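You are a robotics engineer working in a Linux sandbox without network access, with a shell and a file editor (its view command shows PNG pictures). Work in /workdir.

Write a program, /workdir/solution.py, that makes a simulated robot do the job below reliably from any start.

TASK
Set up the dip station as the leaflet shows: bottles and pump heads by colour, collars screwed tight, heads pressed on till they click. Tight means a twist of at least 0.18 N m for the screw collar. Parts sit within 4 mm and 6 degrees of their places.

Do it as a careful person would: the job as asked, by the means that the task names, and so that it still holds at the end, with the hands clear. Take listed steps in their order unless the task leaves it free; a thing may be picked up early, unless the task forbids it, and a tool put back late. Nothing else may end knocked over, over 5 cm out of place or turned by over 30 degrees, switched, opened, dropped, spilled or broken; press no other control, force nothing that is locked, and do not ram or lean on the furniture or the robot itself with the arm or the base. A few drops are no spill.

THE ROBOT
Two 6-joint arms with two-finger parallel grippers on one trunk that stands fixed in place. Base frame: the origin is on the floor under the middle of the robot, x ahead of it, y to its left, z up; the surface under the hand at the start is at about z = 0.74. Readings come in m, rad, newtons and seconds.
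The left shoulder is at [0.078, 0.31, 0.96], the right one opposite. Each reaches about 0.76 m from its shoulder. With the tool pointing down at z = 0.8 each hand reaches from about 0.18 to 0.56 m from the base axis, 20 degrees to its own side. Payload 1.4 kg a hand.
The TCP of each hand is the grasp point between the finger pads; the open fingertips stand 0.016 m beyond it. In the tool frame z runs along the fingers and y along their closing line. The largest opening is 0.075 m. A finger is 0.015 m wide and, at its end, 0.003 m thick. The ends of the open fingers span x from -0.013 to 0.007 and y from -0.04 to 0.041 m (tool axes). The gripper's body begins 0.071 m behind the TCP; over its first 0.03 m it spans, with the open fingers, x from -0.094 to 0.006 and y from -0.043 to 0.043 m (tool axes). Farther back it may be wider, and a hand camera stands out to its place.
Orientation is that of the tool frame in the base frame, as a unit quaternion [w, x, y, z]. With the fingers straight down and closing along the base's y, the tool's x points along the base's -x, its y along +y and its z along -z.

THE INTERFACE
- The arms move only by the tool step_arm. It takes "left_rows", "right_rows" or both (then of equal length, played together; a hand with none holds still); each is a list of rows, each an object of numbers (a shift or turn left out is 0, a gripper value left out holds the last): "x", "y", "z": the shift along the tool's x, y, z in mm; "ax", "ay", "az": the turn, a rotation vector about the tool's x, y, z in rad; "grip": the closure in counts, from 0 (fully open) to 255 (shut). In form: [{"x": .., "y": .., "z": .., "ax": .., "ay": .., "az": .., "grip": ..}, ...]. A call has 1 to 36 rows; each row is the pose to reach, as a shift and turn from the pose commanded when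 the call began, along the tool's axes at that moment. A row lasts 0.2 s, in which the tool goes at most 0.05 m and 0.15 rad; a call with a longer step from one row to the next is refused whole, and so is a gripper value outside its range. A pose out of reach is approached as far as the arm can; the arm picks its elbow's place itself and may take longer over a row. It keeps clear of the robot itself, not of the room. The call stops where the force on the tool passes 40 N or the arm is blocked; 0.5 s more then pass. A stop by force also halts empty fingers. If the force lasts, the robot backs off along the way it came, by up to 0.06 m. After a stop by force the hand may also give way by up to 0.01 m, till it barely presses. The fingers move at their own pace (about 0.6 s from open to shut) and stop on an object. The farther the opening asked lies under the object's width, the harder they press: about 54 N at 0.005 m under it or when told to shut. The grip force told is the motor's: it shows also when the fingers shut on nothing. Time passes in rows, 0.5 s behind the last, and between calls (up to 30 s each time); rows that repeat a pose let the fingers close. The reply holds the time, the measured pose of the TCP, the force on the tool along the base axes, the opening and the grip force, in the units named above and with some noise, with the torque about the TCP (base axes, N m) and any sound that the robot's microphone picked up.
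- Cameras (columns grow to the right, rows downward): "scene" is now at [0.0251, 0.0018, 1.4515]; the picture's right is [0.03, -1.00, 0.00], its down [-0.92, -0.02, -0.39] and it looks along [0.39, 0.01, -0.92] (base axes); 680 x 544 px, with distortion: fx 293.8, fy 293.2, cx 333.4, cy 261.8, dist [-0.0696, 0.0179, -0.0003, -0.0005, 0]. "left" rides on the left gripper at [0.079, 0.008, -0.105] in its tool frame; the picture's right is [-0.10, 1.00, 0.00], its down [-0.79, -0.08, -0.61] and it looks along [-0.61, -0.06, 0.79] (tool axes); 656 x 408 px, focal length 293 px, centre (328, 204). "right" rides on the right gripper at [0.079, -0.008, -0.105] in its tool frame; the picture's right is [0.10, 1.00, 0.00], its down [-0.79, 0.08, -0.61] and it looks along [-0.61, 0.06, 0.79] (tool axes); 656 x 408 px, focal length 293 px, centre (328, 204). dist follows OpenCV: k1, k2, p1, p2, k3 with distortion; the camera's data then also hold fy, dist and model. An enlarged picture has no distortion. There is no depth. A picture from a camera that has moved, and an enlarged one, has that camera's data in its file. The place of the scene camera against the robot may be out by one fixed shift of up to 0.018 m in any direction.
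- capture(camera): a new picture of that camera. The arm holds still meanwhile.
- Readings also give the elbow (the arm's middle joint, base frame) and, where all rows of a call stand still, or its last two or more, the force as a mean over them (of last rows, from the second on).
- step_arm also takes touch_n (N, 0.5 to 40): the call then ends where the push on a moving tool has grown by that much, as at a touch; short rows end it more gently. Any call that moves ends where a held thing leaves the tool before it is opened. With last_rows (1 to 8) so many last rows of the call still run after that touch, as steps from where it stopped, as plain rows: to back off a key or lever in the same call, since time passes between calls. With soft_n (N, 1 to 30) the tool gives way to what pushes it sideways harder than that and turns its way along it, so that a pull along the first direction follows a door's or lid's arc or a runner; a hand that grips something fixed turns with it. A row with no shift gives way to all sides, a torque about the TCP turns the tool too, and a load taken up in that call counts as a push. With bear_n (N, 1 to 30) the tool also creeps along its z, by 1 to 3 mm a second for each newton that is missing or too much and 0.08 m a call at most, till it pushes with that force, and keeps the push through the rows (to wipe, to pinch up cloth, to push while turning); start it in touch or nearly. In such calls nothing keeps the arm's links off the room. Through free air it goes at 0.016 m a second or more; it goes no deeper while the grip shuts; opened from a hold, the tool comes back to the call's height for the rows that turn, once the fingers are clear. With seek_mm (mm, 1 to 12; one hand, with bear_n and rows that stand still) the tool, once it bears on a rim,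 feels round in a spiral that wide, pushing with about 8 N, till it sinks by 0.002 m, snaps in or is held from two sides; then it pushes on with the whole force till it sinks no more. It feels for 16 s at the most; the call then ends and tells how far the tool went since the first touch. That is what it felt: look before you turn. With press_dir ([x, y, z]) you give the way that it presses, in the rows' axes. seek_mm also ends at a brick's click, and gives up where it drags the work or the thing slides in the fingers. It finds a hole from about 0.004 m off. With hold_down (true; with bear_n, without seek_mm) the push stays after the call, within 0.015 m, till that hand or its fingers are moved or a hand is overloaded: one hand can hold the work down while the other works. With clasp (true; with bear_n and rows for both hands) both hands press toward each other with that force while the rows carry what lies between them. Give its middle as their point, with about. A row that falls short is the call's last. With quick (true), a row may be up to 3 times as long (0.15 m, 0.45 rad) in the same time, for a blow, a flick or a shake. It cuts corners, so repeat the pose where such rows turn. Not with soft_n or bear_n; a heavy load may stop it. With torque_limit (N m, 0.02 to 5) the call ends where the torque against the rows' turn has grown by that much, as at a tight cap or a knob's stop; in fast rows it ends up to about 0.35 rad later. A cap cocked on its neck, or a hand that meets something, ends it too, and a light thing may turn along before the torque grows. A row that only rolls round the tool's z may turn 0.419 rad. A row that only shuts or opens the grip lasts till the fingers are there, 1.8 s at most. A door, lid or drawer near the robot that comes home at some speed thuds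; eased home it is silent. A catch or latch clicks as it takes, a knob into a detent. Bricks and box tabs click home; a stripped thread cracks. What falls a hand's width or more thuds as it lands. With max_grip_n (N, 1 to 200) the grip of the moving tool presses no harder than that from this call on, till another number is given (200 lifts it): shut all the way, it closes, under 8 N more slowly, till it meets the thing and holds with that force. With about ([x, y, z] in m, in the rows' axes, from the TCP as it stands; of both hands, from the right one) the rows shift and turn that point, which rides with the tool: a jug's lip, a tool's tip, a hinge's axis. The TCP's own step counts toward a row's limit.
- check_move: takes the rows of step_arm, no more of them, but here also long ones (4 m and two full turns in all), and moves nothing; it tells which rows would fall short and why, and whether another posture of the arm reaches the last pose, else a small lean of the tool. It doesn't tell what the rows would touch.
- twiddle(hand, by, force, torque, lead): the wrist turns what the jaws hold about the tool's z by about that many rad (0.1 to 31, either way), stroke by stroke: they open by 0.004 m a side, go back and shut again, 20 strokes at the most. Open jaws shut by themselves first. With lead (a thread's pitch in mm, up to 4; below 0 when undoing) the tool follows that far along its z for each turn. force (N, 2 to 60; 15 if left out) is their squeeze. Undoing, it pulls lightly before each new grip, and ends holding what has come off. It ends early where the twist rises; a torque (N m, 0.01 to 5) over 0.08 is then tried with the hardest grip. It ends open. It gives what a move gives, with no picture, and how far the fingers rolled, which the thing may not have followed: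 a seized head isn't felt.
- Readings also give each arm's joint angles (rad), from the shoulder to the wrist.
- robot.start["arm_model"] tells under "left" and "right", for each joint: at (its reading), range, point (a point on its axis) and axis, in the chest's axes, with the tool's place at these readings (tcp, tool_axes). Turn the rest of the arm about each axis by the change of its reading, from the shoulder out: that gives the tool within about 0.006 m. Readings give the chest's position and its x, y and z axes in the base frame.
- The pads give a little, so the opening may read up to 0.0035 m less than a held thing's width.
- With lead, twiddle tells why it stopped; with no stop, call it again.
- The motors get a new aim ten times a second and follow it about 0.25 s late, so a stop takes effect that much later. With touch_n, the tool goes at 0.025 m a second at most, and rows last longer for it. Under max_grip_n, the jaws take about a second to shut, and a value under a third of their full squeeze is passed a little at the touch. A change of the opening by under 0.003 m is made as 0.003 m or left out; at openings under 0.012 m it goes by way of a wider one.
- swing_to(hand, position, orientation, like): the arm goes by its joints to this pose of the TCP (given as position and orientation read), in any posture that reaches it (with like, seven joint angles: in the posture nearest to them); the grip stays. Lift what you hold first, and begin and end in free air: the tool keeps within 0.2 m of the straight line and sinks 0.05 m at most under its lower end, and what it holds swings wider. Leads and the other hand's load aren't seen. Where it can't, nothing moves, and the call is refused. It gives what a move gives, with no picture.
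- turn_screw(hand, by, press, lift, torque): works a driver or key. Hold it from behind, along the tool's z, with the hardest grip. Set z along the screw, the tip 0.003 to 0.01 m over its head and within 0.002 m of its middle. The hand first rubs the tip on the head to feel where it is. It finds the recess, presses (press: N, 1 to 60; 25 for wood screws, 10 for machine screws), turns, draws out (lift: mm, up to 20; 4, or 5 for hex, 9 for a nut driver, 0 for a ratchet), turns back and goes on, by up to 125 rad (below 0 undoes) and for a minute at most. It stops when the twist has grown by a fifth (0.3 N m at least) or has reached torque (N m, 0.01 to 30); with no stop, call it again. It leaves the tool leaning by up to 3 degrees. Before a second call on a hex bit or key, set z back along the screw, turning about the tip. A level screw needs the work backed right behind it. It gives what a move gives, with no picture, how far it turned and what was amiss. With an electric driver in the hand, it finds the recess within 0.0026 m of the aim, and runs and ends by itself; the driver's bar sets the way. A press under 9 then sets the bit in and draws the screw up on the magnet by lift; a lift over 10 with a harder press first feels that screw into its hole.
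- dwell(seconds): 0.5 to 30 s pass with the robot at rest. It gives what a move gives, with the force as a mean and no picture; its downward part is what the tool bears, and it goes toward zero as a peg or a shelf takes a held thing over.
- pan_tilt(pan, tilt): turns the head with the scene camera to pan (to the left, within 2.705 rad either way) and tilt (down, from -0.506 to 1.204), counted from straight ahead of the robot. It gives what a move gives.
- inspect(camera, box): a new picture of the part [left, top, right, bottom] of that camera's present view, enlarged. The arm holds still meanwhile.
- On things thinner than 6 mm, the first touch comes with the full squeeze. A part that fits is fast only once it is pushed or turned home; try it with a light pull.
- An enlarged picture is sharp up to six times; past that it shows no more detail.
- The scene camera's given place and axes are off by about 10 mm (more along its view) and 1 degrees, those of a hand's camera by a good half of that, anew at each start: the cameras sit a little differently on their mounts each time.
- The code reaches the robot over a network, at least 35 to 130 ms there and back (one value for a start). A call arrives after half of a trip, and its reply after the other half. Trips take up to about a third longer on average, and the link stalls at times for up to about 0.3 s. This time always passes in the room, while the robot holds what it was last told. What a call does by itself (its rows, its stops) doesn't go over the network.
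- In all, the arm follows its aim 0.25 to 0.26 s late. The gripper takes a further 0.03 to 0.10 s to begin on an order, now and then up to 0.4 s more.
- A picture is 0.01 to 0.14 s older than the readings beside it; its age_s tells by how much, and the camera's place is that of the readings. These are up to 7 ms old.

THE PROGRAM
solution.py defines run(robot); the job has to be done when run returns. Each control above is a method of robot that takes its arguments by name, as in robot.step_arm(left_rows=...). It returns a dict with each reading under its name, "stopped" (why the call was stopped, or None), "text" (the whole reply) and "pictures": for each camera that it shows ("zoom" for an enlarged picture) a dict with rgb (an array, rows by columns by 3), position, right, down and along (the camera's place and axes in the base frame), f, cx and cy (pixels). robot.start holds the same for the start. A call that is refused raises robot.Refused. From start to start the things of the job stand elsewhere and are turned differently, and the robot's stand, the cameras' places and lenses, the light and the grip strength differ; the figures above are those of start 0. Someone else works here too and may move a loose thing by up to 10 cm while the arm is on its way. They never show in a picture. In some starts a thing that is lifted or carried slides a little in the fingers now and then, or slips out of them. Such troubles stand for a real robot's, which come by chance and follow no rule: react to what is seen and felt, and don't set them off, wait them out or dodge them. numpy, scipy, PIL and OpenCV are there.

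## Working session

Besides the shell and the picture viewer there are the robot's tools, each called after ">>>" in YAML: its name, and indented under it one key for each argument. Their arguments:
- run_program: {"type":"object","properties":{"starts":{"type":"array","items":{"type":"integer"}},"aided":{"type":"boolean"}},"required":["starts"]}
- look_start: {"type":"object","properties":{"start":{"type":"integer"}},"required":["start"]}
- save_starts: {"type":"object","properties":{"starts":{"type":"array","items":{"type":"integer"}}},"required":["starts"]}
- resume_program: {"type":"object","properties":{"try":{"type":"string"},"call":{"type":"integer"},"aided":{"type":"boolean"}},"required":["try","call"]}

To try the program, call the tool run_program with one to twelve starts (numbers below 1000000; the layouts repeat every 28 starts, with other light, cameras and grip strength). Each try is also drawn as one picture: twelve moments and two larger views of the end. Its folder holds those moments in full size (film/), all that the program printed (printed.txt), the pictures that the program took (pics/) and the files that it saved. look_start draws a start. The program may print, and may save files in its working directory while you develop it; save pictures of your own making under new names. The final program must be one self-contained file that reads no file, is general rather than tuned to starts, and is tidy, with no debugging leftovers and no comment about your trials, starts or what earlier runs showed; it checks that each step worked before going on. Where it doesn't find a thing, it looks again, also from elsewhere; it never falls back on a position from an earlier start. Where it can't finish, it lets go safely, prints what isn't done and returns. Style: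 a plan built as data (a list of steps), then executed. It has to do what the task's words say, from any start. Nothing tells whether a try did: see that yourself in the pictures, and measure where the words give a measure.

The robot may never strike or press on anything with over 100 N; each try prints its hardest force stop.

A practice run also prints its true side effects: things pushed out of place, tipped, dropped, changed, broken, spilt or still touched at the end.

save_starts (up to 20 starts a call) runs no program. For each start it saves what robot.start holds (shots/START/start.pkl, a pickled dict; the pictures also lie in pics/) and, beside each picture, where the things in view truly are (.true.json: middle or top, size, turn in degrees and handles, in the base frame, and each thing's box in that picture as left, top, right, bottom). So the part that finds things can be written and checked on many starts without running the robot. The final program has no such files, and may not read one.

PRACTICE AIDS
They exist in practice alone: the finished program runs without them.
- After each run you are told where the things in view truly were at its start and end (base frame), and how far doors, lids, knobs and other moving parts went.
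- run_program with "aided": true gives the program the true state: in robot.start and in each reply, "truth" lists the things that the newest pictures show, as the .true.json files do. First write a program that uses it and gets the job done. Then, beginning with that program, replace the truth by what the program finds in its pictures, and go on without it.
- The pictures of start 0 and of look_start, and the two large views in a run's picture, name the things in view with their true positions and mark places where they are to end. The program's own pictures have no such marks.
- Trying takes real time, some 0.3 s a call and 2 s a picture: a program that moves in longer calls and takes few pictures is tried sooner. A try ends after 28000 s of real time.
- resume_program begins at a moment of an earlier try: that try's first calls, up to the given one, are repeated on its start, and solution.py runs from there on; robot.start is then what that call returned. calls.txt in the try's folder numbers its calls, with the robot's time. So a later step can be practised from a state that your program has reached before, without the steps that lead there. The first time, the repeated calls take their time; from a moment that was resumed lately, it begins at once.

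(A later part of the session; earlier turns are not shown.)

```bash
cd /workdir && cat src/a_math.py src/b_solid.py src/c_models.py
```

```text
import cv2
import numpy as np
from scipy.spatial import ConvexHull
from scipy.spatial.transform import Rotation

MM = 1e-3
DEG = np.pi / 180
UP = np.array([0., 0., 1.])


# ---------------------------------------------------------------- poses

def turn(vector):
    return Rotation.from_rotvec(np.asarray(vector, float)).as_matrix()


def turn_vector(matrix):
    return Rotation.from_matrix(matrix).as_rotvec()


def pose(position=(0, 0, 0), axes=None):
    out = np.eye(4)
    out[:3, 3] = position
    if axes is not None:
        out[:3, :3] = axes
    return out


def upright(position, yaw=0.):
    return pose(position, turn(UP * yaw))


def inverse(p):
    return pose(-p[:3, :3].T @ p[:3, 3], p[:3, :3].T)


def apply(p, points):
    return np.asarray(points) @ p[:3, :3].T + p[:3, 3]


def nudged(p, change):
    """A pose shifted by change[:3] and turned about its own origin by change[3:] (outer axes)."""
    return pose(p[:3, 3] + change[:3], turn(change[3:]) @ p[:3, :3])


def shifted(p, shift):
    return pose(p[:3, 3] + shift, p[:3, :3])


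def difference(a, b):
    """The change that nudges b into a."""
    return np.r_[a[:3, 3] - b[:3, 3], turn_vector(a[:3, :3] @ b[:3, :3].T)]


def tool_axes(heading, lean):
    """Fingers pointing down, leaning out by `lean` toward `heading`, closing along a level line."""
    return turn(UP * heading) @ turn([0, -lean, 0]) @ np.diag([-1., 1., -1.])


def yaw_of(p):
    return np.arctan2(p[1, 0] - p[0, 1], p[0, 0] + p[1, 1])


def tilt_of(p):
    return np.arccos(np.clip(p[2, 2], -1, 1))


def wrap(angle, period=2 * np.pi):
    return (angle + period / 2) % period - period / 2


def norm(v):
    return np.linalg.norm(v, axis=-1)


def unit(v):
    return v / np.maximum(norm(v), 1e-12)[..., None]


# ---------------------------------------------------------------- shapes

PAINTS = ('any', 'table', 'black', 'red', 'yellow', 'green', 'white', 'wood', 'steel', 'finger', 'hole')


class Solid:
    """A convex piece of one paint, from its corner points in mm. Its edges are looked for unless mute."""

    def __init__(self, points, paint, mute=False):
        points = np.asarray(points, float) * MM
        hull = ConvexHull(points)
        self.points = points[hull.vertices]
        self.paint, self.mute = PAINTS.index(paint), mute
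        _, first = np.unique(np.round(hull.equations * [1e4, 1e4, 1e4, 1e5]), axis=0, return_index=True)
        self.planes = hull.equations[first]
        self.centre = (points.min(0) + points.max(0)) / 2
        self.radius = norm(points - self.centre).max()
        face = np.repeat(np.arange(len(hull.simplices)), 3)
        other = hull.neighbors.ravel()
        ends = np.stack([np.roll(hull.simplices, -k, 1).ravel() for k in (1, 2)], 1)
        left, right = hull.equations[face, :3], hull.equations[other, :3]
        keep = (face < other) & (np.sum(left * right, 1) < 1 - 1e-7)
        self.edges = np.hstack([points[ends[:, 0]], points[ends[:, 1]], left, right])[keep]


def box(x, y, z, paint, **options):
    return Solid([(a, b, c) for a in x for b in y for c in z], paint, **options)


def lathe(profile, paint, sides=24, at=(0, 0), **options):
    """A round piece from (radius, height) pairs."""
    angles = np.arange(sides) * 2 * np.pi / sides
    grow = 2 / (1 + np.cos(np.pi / sides))
    return Solid([(at[0] + grow * r * np.cos(a), at[1] + grow * r * np.sin(a), z)
                  for r, z in profile for a in angles], paint, **options)


def rounded_box(x, y, z, radius, paint, bevel=True, **options):
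    """A box with round upright edges and, with bevel, round level ones too."""
    steps = np.radians([0, 30, 60, 90])
    points = []
    for sx, cx in ((-1, x[0] + radius), (1, x[1] - radius)):
        for sy, cy in ((-1, y[0] + radius), (1, y[1] - radius)):
            for sz, cz in ((-1, z[0] + radius), (1, z[1] - radius)):
                rings = [(np.cos(b), np.sin(b)) for b in steps] if bevel else [(1, 1)]
                points += [(cx + sx * radius * r * np.cos(a), cy + sy * radius * r * np.sin(a), cz + sz * radius * h)
                           for r, h in rings for a in steps]
    return Solid(np.unique(np.round(points, 6), axis=0), paint, **options)


def walls(x, y, z, thickness, paint, **options):
    """Four walls whose outer faces span x and y."""
    return [box((x[0], x[0] + thickness), y, z, paint, **options), box((x[1] - thickness, x[1]), y, z, paint, **options),
            box(x, (y[0], y[0] + thickness), z, paint, **options), box(x, (y[1] - thickness, y[1]), z, paint, **options)]


class Frame:
    """A place, given in its parent's axes, and the solids that ride on it."""

    def __init__(self, name, solids=(), local=None, parent=None):
        self.name, self.solids, self.parent = name, list(solids), parent
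        self.local = np.eye(4) if local is None else local

    @property
    def world(self):
        return self.local if self.parent is None else self.parent.world @ self.local

    @property
    def position(self):
        return self.world[:3, 3]

    def chain(self):
        return [self] + (self.parent.chain() if self.parent else [])

    def hand_to(self, parent):
        world = self.world
        self.parent = parent
        self.local = world if parent is None else inverse(parent.world) @ world


def cast(frames, eye, rays):
    """What each unit ray from the eye meets first: distance, normal, paint, frame and solid numbers."""
    count = len(rays)
    distance, normal = np.full(count, np.inf), np.zeros((count, 3))
    paint, owner, piece = np.zeros(count, int), np.full(count, -1), np.full(count, -1)
    for i, frame in enumerate(frames):
        world = frame.world
        origin, local = apply(inverse(world), eye), rays @ world[:3, :3]
        for j, solid in enumerate(frame.solids):
            to_centre = solid.centre - origin
            gap = to_centre @ to_centre - solid.radius ** 2
            near = np.flatnonzero(local @ to_centre > np.sqrt(gap)) if gap > 0 else np.arange(count)
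            if not len(near):
                continue
            height = solid.planes[:, :3] @ origin + solid.planes[:, 3]
            slope = local[near] @ solid.planes[:, :3].T
            slope[np.abs(slope) < 1e-12] = 1e-12
            along = -height / slope
            entries = np.where(slope < 0, along, -np.inf)
            face = entries.argmax(1)
            enter = entries[np.arange(len(near)), face]
            hit = (enter > 0) & (enter <= np.where(slope > 0, along, np.inf).min(1)) & (enter < distance[near] - 1e-7)
            near = near[hit]
            distance[near], normal[near] = enter[hit], solid.planes[face[hit], :3] @ world[:3, :3].T
            paint[near], owner[near], piece[near] = solid.paint, i, j
    return distance, normal, paint, owner, piece


# ---------------------------------------------------------------- the things of the job (mm, origin at the foot)

COLOURS = ('red', 'yellow', 'green')
POCKET_Y = (85, 0, -85)
RACK_Y = (60, 0, -60)
PLATE_TOP, POCKET_TOP, RECESS_X, RECESS_TOP = 4.8, 45, -67.9, 13.7
NECK_TOP, FLANGE, BARREL_TOP, STEM_TOP, RACK_TOP = 122, 110, 132, 152, 120


def station_solids(labels):
    solids = [box((-104.5, 35.5), (-134.7, 134.7), (0, PLATE_TOP), 'black'),
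              box((-46.7, -22.9), (-156.8, 156.8), (0, 3), 'black'),
              *walls((RECESS_X - 29.4, RECESS_X + 29.4), (-114.4, 114.4), (PLATE_TOP, RECESS_TOP), 3.8, 'black')]
    for y, colour in zip(POCKET_Y, labels):
        solids += walls((-30.5, 30.5), (y - 30.5, y + 30.5), (PLATE_TOP, POCKET_TOP), 6, 'black')
        solids.append(box((-30.7, -29.5), (y - 26.1, y + 26.1), (25.2, 43.4), colour))
    return solids


def bottle_solids(colour):
    return [rounded_box((-24, 24), (-24, 24), (0, 101.8), 5.2, colour),
            lathe([(13.4, 101.8), (13.4, NECK_TOP)], colour), lathe([(9.25, 121), (9.25, 122.05)], 'hole'),
            box((-24.2, 24.2), (-18.2, 18.2), (49.4, 90), 'white'), box((-18.2, 18.2), (-24.2, 24.2), (49.4, 90), 'white')]


def head_solids(colour):
    """The spout points along -x."""
    return [lathe([(12.9, 0), (12.9, 20.5)], colour), lathe([(14.4, 20.3), (15, 21.2), (15, 23.2), (14.4, 24)], colour),
            box((-47.8, 0), (-3.7, 3.7), (15.1, 20.4), colour), box((-47.8, -41.3), (-3.5, 3.5), (10.2, 15.1), colour)]


RACK = [box((-35, 35), (-100, 100), (0, 3.9), 'wood'), box((-21.7, 21.7), (-99.8, 99.8), (111.8, 119.6), 'wood'),
        *(box((-21.7, 21.7), (side * 90.2, side * 99.8), (3.9, 119.6), 'wood') for side in (-1, 1))]
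PUMP = [lathe([(3, 0), (3, 69.3)], 'white', 12), lathe([(3, 69.3), (7.9, 79.5), (7.9, FLANGE)], 'white'),
        lathe([(13, FLANGE), (13, 111.8)], 'white'), lathe([(6.9, 111.8), (6.9, BARREL_TOP)], 'white'),
        lathe([(4.45, BARREL_TOP), (4.45, STEM_TOP - .2)], 'white', 16)]
COLLAR = [lathe([(18.9, 0), (18.9, 18)], 'white'), lathe([(7.5, 17), (7.5, 18.05)], 'hole')]
PAN = [rounded_box((-25, 25), (-110, 110), (0, 23.5), 6, 'steel', bevel=False)]
PALM = [box((-94, 2), (-43, 43), (-101, -70), 'finger', mute=True)]


def finger_solids(side, with_bar):
    """One finger in tool axes, its pad at y = 0; side is the sign of y in which it opens."""
    knee = [(6.5, .5, -12.7), (6.5, 6.9, -12.7), (-29.2, .5, -12.7), (-29.2, 4.5, -12.7)]
    tip = [(5.9, .5, 14), (5.9, 2.8, 14), (-5.9, .5, 16), (-5.9, 1.8, 16), (3, .5, 16), (3, 1.8, 16),
           (-11.9, .5, 9.8), (-11.9, 2.5, 9.8)]
    root = [(6.5, 3.5, -51.2), (6.5, 22.8, -51.2), (-58.8, 2.3, -51.2), (-58.8, 12.5, -51.2),
            (6.5, 3.5, -60), (6.5, 23, -60), (-65.6, 2.3, -60), (-65.6, 14.5, -60)]
    return [*(Solid(np.array(points) * [1, side, 1], 'finger') for points in (tip + knee, knee + root)),
            box((-70, 7.5), (-36 * side * with_bar, 24 * side), (-76 if with_bar else -63, -58), 'finger', mute=True)]


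# Each paint's range of redness, blueness and brightness, and how sharply that range ends.
SHADES = {'table': ((-.45, .08, 3.8), (-.12, .35, 5.3), (.06, .06, .2)),
          'black': ((-.1, -.08, 2.3), (.08, .15, 4.6), (.06, .06, .2)),
          'finger': ((-.08, -.08, 2.5), (.08, .12, 4.5), (.06, .06, .2)),
          'red': ((.6, -.3, 3), (2, .3, 4.8), (.2, .2, .2)),
          'yellow': ((.1, -2.8, 3), (.5, -.8, 5), (.1, .3, .2)),
          'green': ((-1.4, -1, 3), (-.35, -.15, 4.8), (.15, .1, .2)),
          'white': ((-.05, -.12, 4.4), (.08, .08, 5.6), (.06, .06, .2)),
          'wood': ((.15, -.75, 3.6), (.45, -.25, 5.1), (.08, .1, .2))}
SHADE_LOW, SHADE_HIGH, SHADE_SLACK = (
    np.array([SHADES.get(paint, ((-9,) * 3, (9,) * 3, (1,) * 3))[k] for paint in PAINTS], float) for k in range(3))
PIXEL_ORIGIN = -0.5
```

```bash
cd /workdir && cat src/d_vision.py; cat tools/dev.py tools/world.py tools/kin.py tools/base.py
```

```text
# ---------------------------------------------------------------- pictures

class Picture:
    """A camera picture that rides on a frame whose axes are right, down and along."""

    def __init__(self, data, frame, gripper=()):
        self.gripper = list(gripper)
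        self.frame, self.f, self.centre = frame, data['f'], np.array([data['cx'], data['cy']]) + PIXEL_ORIGIN
        self.raw = np.asarray(data['rgb'])
        self.size = np.array(self.raw.shape[1::-1])
        self.rgb = cv2.GaussianBlur(self.raw.astype(np.float32), (0, 0), 0.8)
        self.slopes = [cv2.Scharr(self.rgb, cv2.CV_32F, *d, scale=1 / 32) for d in ((1, 0), (0, 1))]
        self.cast = np.zeros(3)

    def project(self, points):
        local = apply(inverse(self.frame.world), points)
        return local[..., :2] * self.f / np.maximum(local[..., 2:], 1e-3) + self.centre, local[..., 2]

    def rays(self, pixels):
        local = np.hstack([(pixels - self.centre) / self.f, np.ones((len(pixels), 1))])
        return unit(local) @ self.frame.world[:3, :3].T

    def inside(self, pixels, margin=2):
        return np.all((pixels >= margin) & (pixels <= self.size - 1 - margin), -1)


def sample(image, pixels):
    pixels = np.asarray(pixels, np.float32)
    flat = pixels.reshape(-1, 2)
    rows = -(-len(flat) // 1024)
    padded = np.resize(flat, (rows, 1024, 2))
    values = cv2.remap(image, padded, None, cv2.INTER_LINEAR, borderMode=cv2.BORDER_REPLICATE)
    return values.reshape(rows * 1024, -1)[:len(flat)].reshape(*pixels.shape[:-1], -1)


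def shade(rgb):
    """Redness, blueness and brightness, all as logarithms."""
    r, g, b = np.moveaxis(np.log(rgb + 10.), -1, 0)
    return np.stack([r - g, b - g, (r + g + b) / 3], -1)


def likeness(shades, paint):
    """How well each shade suits its paint, from 0 to 1."""
    off = np.maximum(np.maximum(SHADE_LOW[paint] - shades, shades - SHADE_HIGH[paint]), 0) / SHADE_SLACK[paint]
    return np.exp(-0.5 * np.sum(off ** 2, -1))


def outline(picture, frames, wanted, spacing=4.):
    """Points on the wanted frames' visible edges, with their picture normals and the paint on both sides."""
    eye = picture.frame.position
    frames = frames + picture.gripper
    found = [(np.zeros((0, 3)), np.zeros((0, 2)), np.zeros(0, int), np.zeros(0, int))]
    for i, frame in enumerate(frames):
        pieces = [j for j, solid in enumerate(frame.solids) if not solid.mute]
        if frame not in wanted or not pieces:
            continue
        world = frame.world
        edges = np.vstack([frame.solids[j].edges for j in pieces])
        piece = np.concatenate([np.full(len(frame.solids[j].edges), j) for j in pieces])
        sight = apply(inverse(world), eye) - edges[:, :3]
        left, right = np.sum(edges[:, 6:9] * sight, 1) > 0, np.sum(edges[:, 9:] * sight, 1) > 0
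        sharp = np.sum(edges[:, 6:9] * edges[:, 9:], 1) < np.cos(40 * DEG)
        keep = (left != right) | (sharp & left & right)
        a, b, piece = apply(world, edges[keep, :3]), apply(world, edges[keep, 3:6]), piece[keep]
        (pa, da), (pb, db) = picture.project(a), picture.project(b)
        length = np.where((da > 0.015) & (db > 0.015), np.minimum(norm(pb - pa), 900), 0)
        total = np.cumsum(length)
        marks = np.arange(spacing / 2, total[-1] if len(total) else 0, spacing)
        k = np.searchsorted(total, marks)
        share = np.clip((marks - total[k]) / np.maximum(length[k], 1e-9) + 1, 0, 1)
        tangent = unit(pb - pa)[k]
        found.append((a[k] + (b - a)[k] * share[:, None], tangent[:, ::-1] * [1, -1], np.full(len(k), i), piece[k]))
    points, normals, owner, piece = (np.concatenate(part) for part in zip(*found))
    pixels, _ = picture.project(points)
    keep = picture.inside(pixels, 3)
    points, normals, owner, piece, pixels = points[keep], normals[keep], owner[keep], piece[keep], pixels[keep]
    if not len(points):
        return None
    rays = picture.rays(np.vstack([pixels + side * normals for side in (-0.7, 0.7, -3, 3)]))
    distance, normal, paint, hit_owner, hit_piece = (
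        v.reshape(4, len(points), *v.shape[1:]) for v in cast(frames, eye, rays))
    own = (hit_owner[:2] == owner) & (hit_piece[:2] == piece)
    reach = norm(points - eye)
    step = 1.5 * MM + 5 * reach / picture.f
    unhidden = np.all(own | (distance[:2] > reach - step), 0)
    differs = (paint[0] != paint[1]) | (np.sum(normal[0] * normal[1], 1) < 0.8) | \
        (np.abs(np.minimum(distance[0], 9) - np.minimum(distance[1], 9)) > 3 * step)
    finger = PAINTS.index('finger')
    own_paint = np.where(own[0], paint[0], paint[1])
    clear = np.where(own_paint == finger, paint[0] != paint[1], ~np.any((paint == finger) & (distance < reach - 8 * MM), 0))
    keep = own.any(0) & unhidden & differs & clear
    sides = np.where(paint[:2] == paint[2:], paint[:2], 0).T
    return dict(points=points[keep], pixels=pixels[keep], normals=normals[keep], sides=sides[keep],
                owner=np.array(frames)[owner[keep]], piece=piece[keep], plain=(paint[0] == paint[1])[keep]) \
        if keep.any() else None


def edge_candidates(picture, edge, reach, count=4):
    """For each outline point, the likeliest real edges along its normal: offsets in pixels and weights."""
    offsets = np.arange(-reach - 3, reach + 4.)
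    normals = edge['normals'][:, None]
    tangents = normals[..., ::-1] * [1, -1]
    line = edge['pixels'][:, None] + offsets[:, None] * normals
    lines = np.stack([line + k * tangents for k in (-1.3, 0, 1.3)])
    gx, gy, rgb = (sample(image, lines).mean(0) for image in (*picture.slopes, picture.rgb))
    across = norm(gx * normals[..., :1] + gy * normals[..., 1:])
    along = norm(gx * tangents[..., :1] + gy * tangents[..., 1:])
    before, here, after = across[:, 2:-4], across[:, 3:-3], across[:, 4:-2]
    shades = shade(rgb) - picture.cast
    suits = likeness(shades[:, 1:-5], edge['sides'][:, :1]) * likeness(shades[:, 5:-1], edge['sides'][:, 1:])
    suits = np.maximum(suits, likeness(shades[:, :-6], edge['sides'][:, :1]) * likeness(shades[:, 6:], edge['sides'][:, 1:]))
    floor = (1.2 + 0.02 * rgb[:, 3:-3].mean(-1)) * np.where(edge['plain'], 1, 1.8)[:, None]
    weight = here ** 2 / (here ** 2 + floor ** 2) * (here ** 2 / (here ** 2 + along[:, 3:-3] ** 2 + 1e-6)) ** 6
    weight *= (0.03 + 0.97 * suits) * ((here >= before) & (here > after)) * picture.inside(line[:, 3:-3])
    fine = offsets[3:-3] + 0.5 * (before - after) / np.minimum(before - 2 * here + after, -1e-6)
    best = np.argsort(-weight, 1)[:, :count]
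    weight = np.take_along_axis(weight, best, 1)
    return np.where(weight > 0, np.take_along_axis(fine, best, 1), 0), weight


def edge_jacobian(picture, edge, free):
    """How far each outline point moves along its normal when the free frames are nudged."""
    axes = picture.frame.world[:3, :3]
    local = apply(inverse(picture.frame.world), edge['points'])
    flat = edge['normals'] * picture.f / local[:, 2:]
    pull = np.c_[flat, -np.sum(flat * local[:, :2], 1) / local[:, 2]] @ axes.T
    jacobian = np.zeros((len(pull), 6 * len(free)))
    for k, frame in enumerate(free):
        carried = np.zeros(len(pull))
        for owner in set(edge['owner']):
            carried[edge['owner'] == owner] = frame in owner.chain()
        carried -= frame in picture.frame.chain()
        jacobian[:, 6 * k:6 * k + 6] = carried[:, None] * np.c_[pull, np.cross(edge['points'] - frame.position, pull)]
    return jacobian


def spread(shift, angle):
    """Square root of a pose's covariance, from mm and degrees (one number or one for each axis)."""
    return np.diag(np.r_[np.ones(3) * shift * MM, np.ones(3) * angle * DEG])


class Fit:
    """Moves the free frames, each within its spread, till the wanted frames' edges lie on those in the pictures."""

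    NOISE = 0.8
    STRAY = 0.15

    def __init__(self, pictures, frames, wanted, free, reach=12, search=True):
        self.pictures, self.frames, self.wanted, self.free = pictures, frames, wanted, list(free)
        self.first = [frame.local for frame in self.free]
        self.origin = [frame.world for frame in self.free]
        self.turns = [np.eye(3) if f.parent is None else f.parent.world[:3, :3] for f in self.free]
        self.root = np.zeros((6 * len(free), 6 * len(free)))
        for k, frame in enumerate(self.free):
            self.root[6 * k:6 * k + 6, 6 * k:6 * k + 6] = free[frame]
        self.state = np.zeros(len(self.root))
        self.random = np.random.default_rng(0)
        for width in [w for w in (reach, reach // 2) if w > 4] + [4, 3]:
            if not self.measure(width):
                break
            step = self.explore(width) if search and width > 4 else np.zeros_like(self.state)
            self.move(self.settle(step, (2., 1.4, 1., 1., .8, .8) if width > 3 else (.8,) * 4))

    def measure(self, width):
        parts = []
        for picture in self.pictures:
            edge = outline(picture, self.frames, self.wanted)
            if edge:
                parts.append((edge_jacobian(picture, edge, self.free) @ self.root,
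                              *edge_candidates(picture, edge, width), edge['owner']))
        self.owner, self.agreement = np.zeros(0, int), np.zeros(0)
        self.covariance = np.eye(len(self.state))
        if parts:
            self.jacobian, self.offsets, self.weights, self.owner = (np.concatenate(p) for p in zip(*parts))
        return bool(parts)

    def explore(self, width):
        """The best of many random steps, drawn ever more narrowly."""
        pick = self.random.permutation(len(self.offsets))[:500]
        jacobian, grid = self.jacobian[pick], np.arange(-width - 6, width + 6.5, 0.5)
        size = len(self.state)
        normal = jacobian.T @ jacobian / len(pick)
        best = np.zeros((1, size))
        for blur, scatter, count in ((max(width / 6, 1.5), width * .7, 2500), (max(width / 10, 1.3), width / 4, 1500),
                                     (1.2, width / 9, 1000)):
            table = np.log(self.STRAY + np.max(self.weights[pick, :, None] * np.exp(
                -0.5 * ((grid - self.offsets[pick, :, None]) / blur) ** 2), 1))
            root = np.linalg.cholesky(np.linalg.inv(np.eye(size) * (width / scatter) ** 2 / 3 + normal / scatter ** 2))
            steps = np.vstack([best, best[self.random.integers(len(best), size=count)] +
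                               self.random.normal(size=(count, size)) @ root.T])
            cells = np.clip(((steps @ jacobian.T - grid[0]) * 2 + .5).astype(int), 0, len(grid) - 1)
            score = table[np.arange(len(pick)), cells].sum(1) * 0.4 - 0.5 * np.sum((steps + self.state) ** 2, 1)
            best = steps[np.argsort(-score)[:12]]
        settled = [self.settle(step, (2., 1.4, 1., 1.)) for step in [*best[:6], np.zeros(size)]]
        return max(settled, key=self.merit)

    def merit(self, step):
        misses = self.offsets - (self.jacobian @ step)[:, None]
        match = np.max(self.weights * np.exp(-0.5 * misses ** 2), 1)
        return 0.4 * np.log(self.STRAY + match).sum() - 0.5 * np.sum((step + self.state) ** 2)

    def settle(self, step, blurs):
        for blur in blurs:
            near = self.weights * np.exp(-0.5 * ((self.offsets - (self.jacobian @ step)[:, None]) / blur) ** 2)
            share = near / (near.sum(1, keepdims=True) + self.STRAY) / max(self.NOISE, blur) ** 2
            normal = (self.jacobian.T * share.sum(1)) @ self.jacobian + np.eye(len(step))
            step = np.linalg.solve(normal, self.jacobian.T @ np.sum(share * self.offsets, 1) - self.state)
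        self.covariance, self.share = np.linalg.inv(normal), share
        self.agreement = np.max((self.weights > 0.15) * (np.abs(self.offsets - (self.jacobian @ step)[:, None]) < 1.3), 1)
        return step

    def move(self, step):
        self.state = self.state + step
        changes = (self.root @ self.state).reshape(-1, 6)
        for frame, first, axes, change in zip(self.free, self.first, self.turns, changes):
            frame.local = nudged(first, np.r_[axes.T @ change[:3], axes.T @ change[3:]])

    def undo(self):
        for frame, first in zip(self.free, self.first):
            frame.local = first

    def support(self, *frames):
        """The share of these frames' outline that was found, and how many points that is."""
        mine = self.agreement[np.array([owner in frames for owner in self.owner], bool)]
        return (mine.mean() if len(mine) else 0.), int(mine.sum())

    def doubt(self, frame):
        """The covariance of a free frame's pose."""
        rows = self.root[6 * self.free.index(frame):][:6]
        return rows @ self.covariance @ rows.T
import sys,pickle,json,time,glob,os
for f in('a_math','b_solid'): exec(open(f'/workdir/src/{f}.py').read())
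PIXEL_ORIGIN=-0.5
SHADE_LOW=np.full((len(PAINTS),3),-9.);SHADE_HIGH=np.full((len(PAINTS),3),9.);SHADE_SLACK=np.ones((len(PAINTS),3))
if os.path.exists('/workdir/src/c_models.py'): exec(open('/workdir/src/c_models.py').read())
exec(open('/workdir/src/d_vision.py').read())
np.set_printoptions(precision=2,suppress=True,linewidth=190)
def campose(p):
    return pose(p['position'],Rotation.from_matrix(np.array([p['right'],p['down'],p['along']]).T).as_matrix())
def toolpose(r,h):
    q=r[h+'_orientation'];return pose(r[h+'_position'],Rotation.from_quat([*q[1:],q[0]]).as_matrix())
def draw(pic,frames,wanted=None,s=2,g=.7,rot=True,crop=None):
    im=cv2.resize((255*(pic.raw/255.)**g).astype(np.uint8),None,fx=s,fy=s,interpolation=cv2.INTER_CUBIC)
    e=outline(pic,frames,wanted or frames,spacing=3)
    if e:
        o,w=edge_candidates(pic,e,3);ok=np.max((w>.15)*(np.abs(o)<1.3),1)
        for p,k in zip(e['pixels'],ok):
            cv2.circle(im,tuple(((p+.5)*s*16-8).astype(int)),14,(0,255,255) if k else (255,0,255),-1,cv2.LINE_AA,4)
    if rot: im=im[::-1,::-1]
    if crop: im=im[int(crop[1]*s):int(crop[3]*s),int(crop[0]*s):int(crop[2]*s)]
    return np.ascontiguousarray(im)
def sheet(ims,out,cols=2):
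    h=max(i.shape[0] for i in ims);w=max(i.shape[1] for i in ims)
    M=np.zeros((h*((len(ims)+cols-1)//cols),w*cols,3),np.uint8)
    for k,i in enumerate(ims): M[k//cols*h:k//cols*h+i.shape[0],k%cols*w:k%cols*w+i.shape[1]]=i
    cv2.imwrite(out,M[...,::-1])
def bundle(items,build,par,sig,iters=3,log=True,blurs=None):
    """items: list of dict(pics,frames,wanted,free,setup(par)); fits shape parameters par (dict) over all items."""
    keys=list(sig);p0=np.array([par[k] for k in keys]);S=np.array([sig[k] for k in keys])
    for it in range(iters):
        shapes=build(par);alts=[build({**par,k:par[k]+.02}) for k in keys]
        Hs=np.diag(1/S**2);g=-(np.array([par[k] for k in keys])-p0)/S**2;sup=[]
        for I in items:
            for f in I['frames']+[g for p in I['pics'] for g in p.gripper]:
                if f.name in shapes:f.solids=shapes[f.name]
            for f,l in I.setdefault('first',{f:f.local for f in I['free']}).items():
                if I.get('reset'): f.local=l
            F=Fit(I['pics'],I['frames'],I['wanted'],I['free'],reach=I.get('reach',12) if it==0 or I.get('reset') else 6)
            I['fit']=F
            bl=(blurs[it] if blurs else .8)*I.get('k',1)
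            if not F.measure(int(3*bl+1)):continue
            F.settle(np.zeros_like(F.state),(bl,));sup.append(F.agreement.mean())
            if F.agreement.mean()<I.get('min',.4):continue
            Js=[]
            for pic in I['pics']:
                e=outline(pic,I['frames'],I['wanted'])
                if not e:continue
                J=np.zeros((len(e['points']),len(keys)))
                for o in set(e['owner']):
                    f=o
                    if f.name not in shapes:continue
                    for j in np.unique(e['piece'][e['owner']==o]):
                        m=(e['owner']==o)&(e['piece']==j);s=f.solids[j];P=apply(inverse(f.world),e['points'][m])
                        A,B=s.edges[:,:3],s.edges[:,3:6];D=B-A
                        t=np.clip(np.einsum('pek,ek->pe',P[:,None]-A,D)/np.sum(D*D,1),0,1)
                        k=norm(P[:,None]-A-t[...,None]*D).argmin(1);t=t[np.arange(len(k)),k][:,None]
                        for c,alt in enumerate(alts):
                            Q=alt[f.name][j].points
                            if Q.shape==s.points.shape and np.allclose(Q,s.points,atol=1e-9):continue
                            A2=Q[norm(A[k][:,None]-Q).argmin(1)];B2=Q[norm(B[k][:,None]-Q).argmin(1)]
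                            q,_=pic.project(apply(f.world,A2*(1-t)+B2*t))
                            J[m,c]=np.clip(np.sum((q-e['pixels'][m])*e['normals'][m],1)/.02,-40,40)
                Js.append(J)
            Js=np.vstack(Js);w=F.share.sum(1);y=np.sum(F.share*F.offsets,1);Jp=F.jacobian
            A=(Jp.T*w)@Jp+np.eye(Jp.shape[1]);B=(Jp.T*w)@Js;Ai=np.linalg.inv(A)
            Hs+=(Js.T*w)@Js-B.T@Ai@B;g+=Js.T@y-B.T@Ai@(Jp.T@y-(F.state if I.get('reset') else 0))
        d=np.linalg.solve(Hs,g)
        for k,v in zip(keys,d):par[k]+=v
        if log:print(it,'support',np.mean(sup).round(3),np.min(sup).round(2),{k:round(float(par[k]),2) for k in keys})
    return par
exec(open('/workdir/tools/dev.py').read())
sys.path.insert(0,'/workdir/tools')
import kin
FS={'left':(finger_solids(1,1),finger_solids(-1,0)),'right':(finger_solids(1,0),finger_solids(-1,1))}
def nominal(h):
    sg=1 if h=='left' else -1
    al=unit(np.array([-.609,-.06*sg,.791]));ri=unit(np.array([-.098*sg,.995,0]))
    return pose([.0792,.0076*sg,-.1051],Rotation.from_matrix(np.array([ri,np.cross(al,ri),al]).T).as_matrix())
def handpic(p,h,tp,o,mount):
    tool=Frame('tool',PALM,tp);cam=Frame('cam',local=mount,parent=tool)
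    return Picture(p,cam,[tool,Frame('f',FS[h][0],pose([0,o/2,0]),tool),Frame('f',FS[h][1],pose([0,-o/2,0]),tool)])
def mount_of(obs,h):
    pics=[handpic(p,h,np.eye(4),o,nominal(h)) for p,o in obs]
    for p in pics[1:]:p.frame=pics[0].frame
    F=Fit(pics,[],[g for p in pics for g in p.gripper[1:]],{pics[0].frame:spread(7,.45)},reach=44)
    return pics[0].frame.local
def world_from(t):
    F=[Frame('table',[box((150,900),(-620,620),(700,740),'table',mute=True)]),Frame('station',station_solids(COLOURS),pose([.608,0,.74])),Frame('rack',RACK,pose([.628,-.3,.74]))]
    for x in t:
        p=np.array([*x['centre'][:2],x['foot_top_z'][0]]);R=turn(UP*(x['yaw']+90)*DEG);n=x['name']
        if 'head' in n:p=p+R@[.0165,0,0]
        S=head_solids(n.split()[0]) if 'head' in n else bottle_solids(n.split()[0]) if 'bottle' in n else {'pump':PUMP,'screw collar':COLLAR,'drip pan':PAN}[n]
        F.append(Frame(n,S,pose(p,R)))
    return F
def world(start): return world_from(json.load(open(f'/workdir/shots/{start}/pics/000_scene.true.json'))['things'])
U=np.r_[[MM]*3,[DEG]*3]
import numpy as np
from scipy.spatial.transform import Rotation as Ro
def rot(a,t): return Ro.from_rotvec(np.asarray(a,float)*t).as_matrix()
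def quat2R(q): return Ro.from_quat([*q[1:],q[0]]).as_matrix()
def T(R,p):
    M=np.eye(4);M[:3,:3]=R;M[:3,3]=p;return M
def tool(az,tilt):
    return rot([0,0,1],az)@rot([0,1,0],-tilt)@np.diag([-1.,1,-1])
class Arm:
    J=[0,1,3,4,5,6]
    def __init__(s,st,h):
        m=st['arm_model'][h];c=np.array([0,0,.96])
        s.at=np.array(m['at'])[s.J];s.rng=np.array(m['range'])[s.J]
        s.P=np.array(m['point'])[s.J]+c;s.A=np.array(m['axis'])[s.J];s.A/=np.linalg.norm(s.A,axis=1)[:,None]
        s.T0=T(Ro.from_matrix(np.array(m['tool_axes']).T).as_matrix(),np.array(m['tcp'])+c)
    def fk(s,q):
        M=np.eye(4);P=[];A=[]
        for i in range(6):
            P.append(M[:3,:3]@s.P[i]+M[:3,3]);A.append(M[:3,:3]@s.A[i])
            R=rot(s.A[i],q[i]-s.at[i]);M=M@T(R,s.P[i]-R@s.P[i])
        M=M@s.T0;P=np.array(P);A=np.array(A)
        J=np.vstack([np.cross(A,M[:3,3]-P).T,A.T])
        return M,J,P
    def ik(s,G,q=None):
        q=(s.at if q is None else q).copy()
        for it in range(80):
            M,J,_=s.fk(q)
            e=np.r_[G[:3,3]-M[:3,3],Ro.from_matrix(G[:3,:3]@M[:3,:3].T).as_rotvec()]
            if np.abs(e).max()<1e-4: return q,True
            W=np.array([1,1,1,.2,.2,.2])
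            Jw=J*W[:,None]
            d=np.linalg.solve(Jw.T@Jw+1e-4*np.eye(6),Jw.T@(e*W))
            q=np.clip(q+d*min(1,.4/np.abs(d).max()),s.rng[:,0],s.rng[:,1])
        return q,False
import numpy as np, pickle, time
from scipy.spatial.transform import Rotation as Ro
def rot(a,t): return Ro.from_rotvec(np.asarray(a,float)*t).as_matrix()
def quat2R(q): return Ro.from_quat([*q[1:],q[0]]).as_matrix()
def T(R,p):
    M=np.eye(4);M[:3,:3]=R;M[:3,3]=p;return M
def tool(az,tilt):
    return rot([0,0,1],np.radians(az))@rot([0,1,0],-np.radians(tilt))@np.diag([-1.,1,-1])
def rv(R): return Ro.from_matrix(R).as_rotvec()
class H:
    def __init__(s,robot,h):
        s.robot=robot;s.h=h;s.r=robot.start;s.cmd=s.pose()
    def pose(s): return T(quat2R(s.r[s.h+'_orientation']),s.r[s.h+'_position'])
    def rows(s,G,step=.03,astep=.12,grip=None,hold=1):
        D=np.linalg.inv(s.cmd)@G;v=rv(D[:3,:3]);t=D[:3,3]
        n=int(max(1,np.ceil(np.linalg.norm(t)/step),np.ceil(np.linalg.norm(v)/astep)))
        n=min(n,36-hold)
        o=[]
        for k in list(range(1,n+1))+[n]*hold:
            a=k/n;d=dict(zip(('x','y','z','ax','ay','az'),map(float,np.r_[t*a*1000,v*a])))
            if grip is not None:d['grip']=grip
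            o.append(d)
        return o
    def go(s,G,step=.03,grip=None,hold=1,**kw):
        s.r=s.robot.step_arm(**{s.h+'_rows':s.rows(G,step=step,grip=grip,hold=hold)},**kw);s.cmd=G.copy()
        if s.r['stopped']: print('STOP',s.r['stopped'])
        return s.r
    def to(s,G,n=2,**kw):
        for i in range(n):
            s.cmd=s.pose();s.go(G,**kw)
        return s.r
```

View /workdir/start0/pics/000_scene.png

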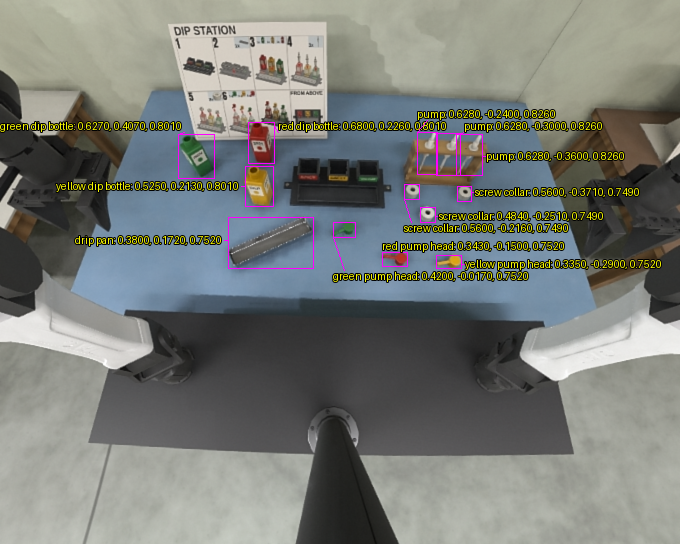

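```bash
cd /workdir && cat /tmp/k1.py /tmp/k2.py; ls runs/001_start0 runs/005_start0 runs/005_start0/pics | head -60; python -c "
import pickle
s=pickle.load(open('shots/0/start.pkl','rb'))
print(s.keys()); print(s['arm_model']['right']); print(s['text'])"
```

```text
exec(open('/workdir/tools/world.py').read())
out={};col={}
for s in(0,8):
    W=world(s)
    D=pickle.load(open(f'runs/004_start{s}/log.pkl','rb'));L=D['log']
    M={h:mount_of([(L[i]['pic'],L[i]['read'][h][h+'_opening']) for i in ids],h) for h,ids in(('right',(0,2,18)),('left',(46,48,64)))}
    for i,e in enumerate(L):
        if e['tag']=='grip' and i not in(5,51):continue
        h=e['hand'];tp=toolpose(e['read'][h],h);pic=handpic(e['pic'],h,tp,.075,M[h])
        F=Fit([pic],W,W,{pic.gripper[0]:spread(8,3)},reach=50)
        out.setdefault((s,h),[]).append(dict(i=i,q=np.array(e['read'][h][h+'_joint angles']),read=tp,true=pic.gripper[0].local,cov=F.doubt(pic.gripper[0]),sup=F.agreement.mean(),force=e['read'][h][h+'_force'],torque=e['read'][h][h+'_torque']))
        if F.agreement.mean()>.7:
            px=np.random.rand(6000,2)*[655,407];d,n,pa,ow,pi=cast(W+pic.gripper,pic.frame.position,pic.rays(px))
            ok=np.ones(len(px),bool)
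            for dd in([3,0],[-3,0],[0,3],[0,-3]): ok&=cast(W+pic.gripper,pic.frame.position,pic.rays(px+dd))[2]==pa
            sh=shade(sample(pic.rgb,px))
            for k in range(1,len(PAINTS)): col.setdefault((s,h,PAINTS[k]),[]).append(sh[ok&(pa==k)])
    out[s]=D['start']
pickle.dump(out,open('/tmp/kin.pkl','wb'))
for k in sorted(col,key=lambda k:k[2]):
    a=np.vstack(col[k])
    if len(a)>10:print(k,len(a),np.percentile(a,[5,50,95],axis=0).T.ravel())
exec(open('/workdir/tools/world.py').read())
out=pickle.load(open('/tmp/kin.pkl','rb'))
for key in[(0,'right'),(8,'left')]:
    A=kin.Arm(out[key[0]],key[1])
    for e in out[key]:
        q=e['q'][A.J];M,J,P=A.fk(q);d=difference(e['true'],e['read'])
        print(e['i'],round(e['sup'],2),q,d/U,'dq',np.linalg.solve(J,d)/DEG,'fk',(difference(M,e['read'])/U)[:3].round(1))
runs/001_start0:
calls.txt
film
film.png
pics
printed.txt
solution.py

runs/005_start0:
calls.txt
film
film.png
log.pkl
pics
printed.txt
solution.py

runs/005_start0/pics:
000_left.json
000_left.png
000_right.json
000_right.png
000_scene.json
000_scene.png
006_right.json
006_right.png
007_zoom.json
007_zoom.png
010_right.json
010_right.png
011_zoom.json
011_zoom.png
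015_right.json
015_right.png
016_zoom.json
016_zoom.png
019_right.json
019_right.png
020_zoom.json
020_zoom.png
024_right.json
024_right.png
025_zoom.json
025_zoom.png
028_right.json
028_right.png
029_zoom.json
029_zoom.png
033_right.json
033_right.png
034_zoom.json
034_zoom.png
037_right.json
037_right.png
038_zoom.json
038_zoom.png
042_right.json
042_right.png
043_zoom.json
043_zoom.png
dict_keys(['stopped', 'text', 'clock', 'left_position', 'left_orientation', 'left_force', 'left_torque', 'left_opening', 'left_gripper_force', 'left_joint angles', 'left_elbow', 'right_position', 'right_orientation', 'right_force', 'right_torque', 'right_opening', 'right_gripper_force', 'right_joint angles', 'right_elbow', 'chest position', 'chest axes', 'head pan, tilt', 'pictures', 'arm_model'])
{'at': [-0.65397, 0.08151, 0.0, 1.58179, 1.48213, 1.57987, -0.6463], 'range': [[-2.58309, 3.01942], [-1.53589, 2.05949], [0.0, 0.0], [0.03491, 3.05433], [-1.53589, 1.53589], [0.03491, 3.10669], [-2.05949, 2.05949]], 'point': [[0.06, -0.3, -0.0409], [0.0759, -0.3121, 0.0], [0.0759, -0.3121, 0.0], [0.0929, -0.3252, 0.2631], [0.2909, -0.477, 0.3002], [0.3221, -0.5009, 0.2261], [0.2904, -0.477, 0.1909]], 'axis': [[0.0, 0.0, 1.0], [0.6084, 0.7937, 0.0], [0.0, 0.0, 0.0], [0.6084, 0.7937, 0.0], [0.6084, 0.7937, 0.0], [-0.7936, 0.6084, 0.0038], [-0.0085, -0.0049, -1.0]], 'slides': [False, False, False, False, False, False, False], 'tcp': [0.2453, -0.4773, 0.0603], 'tool_axes': [[-0.9999, 0.0077, 0.0085], [0.0076, 1.0, -0.0049], [-0.0085, -0.0049, -1.0]]}
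clock: 0.0
left_position: [0.2719, 0.4424, 1.0178]
left_orientation: [-0.003, -0.004, 1.0, 0.002]
left_force: [0.0, -0.8, 0.0]
left_torque: [-0.03, 0.0, 0.02]
left_opening: 0.0751
left_gripper_force: 0.0
left_joint angles: [-0.504, 0.091, 0.0, 1.581, 1.473, 1.578, -0.496]
left_elbow: [0.099, 0.3209, 1.2232]
right_position: [0.2451, -0.4772, 1.0203]
right_orientation: [-0.004, 0.004, 1.0, -0.003]
right_force: [1.7, 0.0, -0.5]
right_torque: [-0.04, -0.01, 0.01]
right_opening: 0.0751
right_gripper_force: 0.0
right_joint angles: [-0.654, 0.082, 0.0, 1.581, 1.482, 1.58, -0.646]
right_elbow: [0.093, -0.325, 1.2231]
chest position: [0.0002, 0.0001, 0.9599]
chest axes: [[1.0, -0.0002, 0.0], [0.0002, 1.0, 0.0], [0.0, 0.0, 1.0]]
head pan, tilt: [0.026, 1.169]
```

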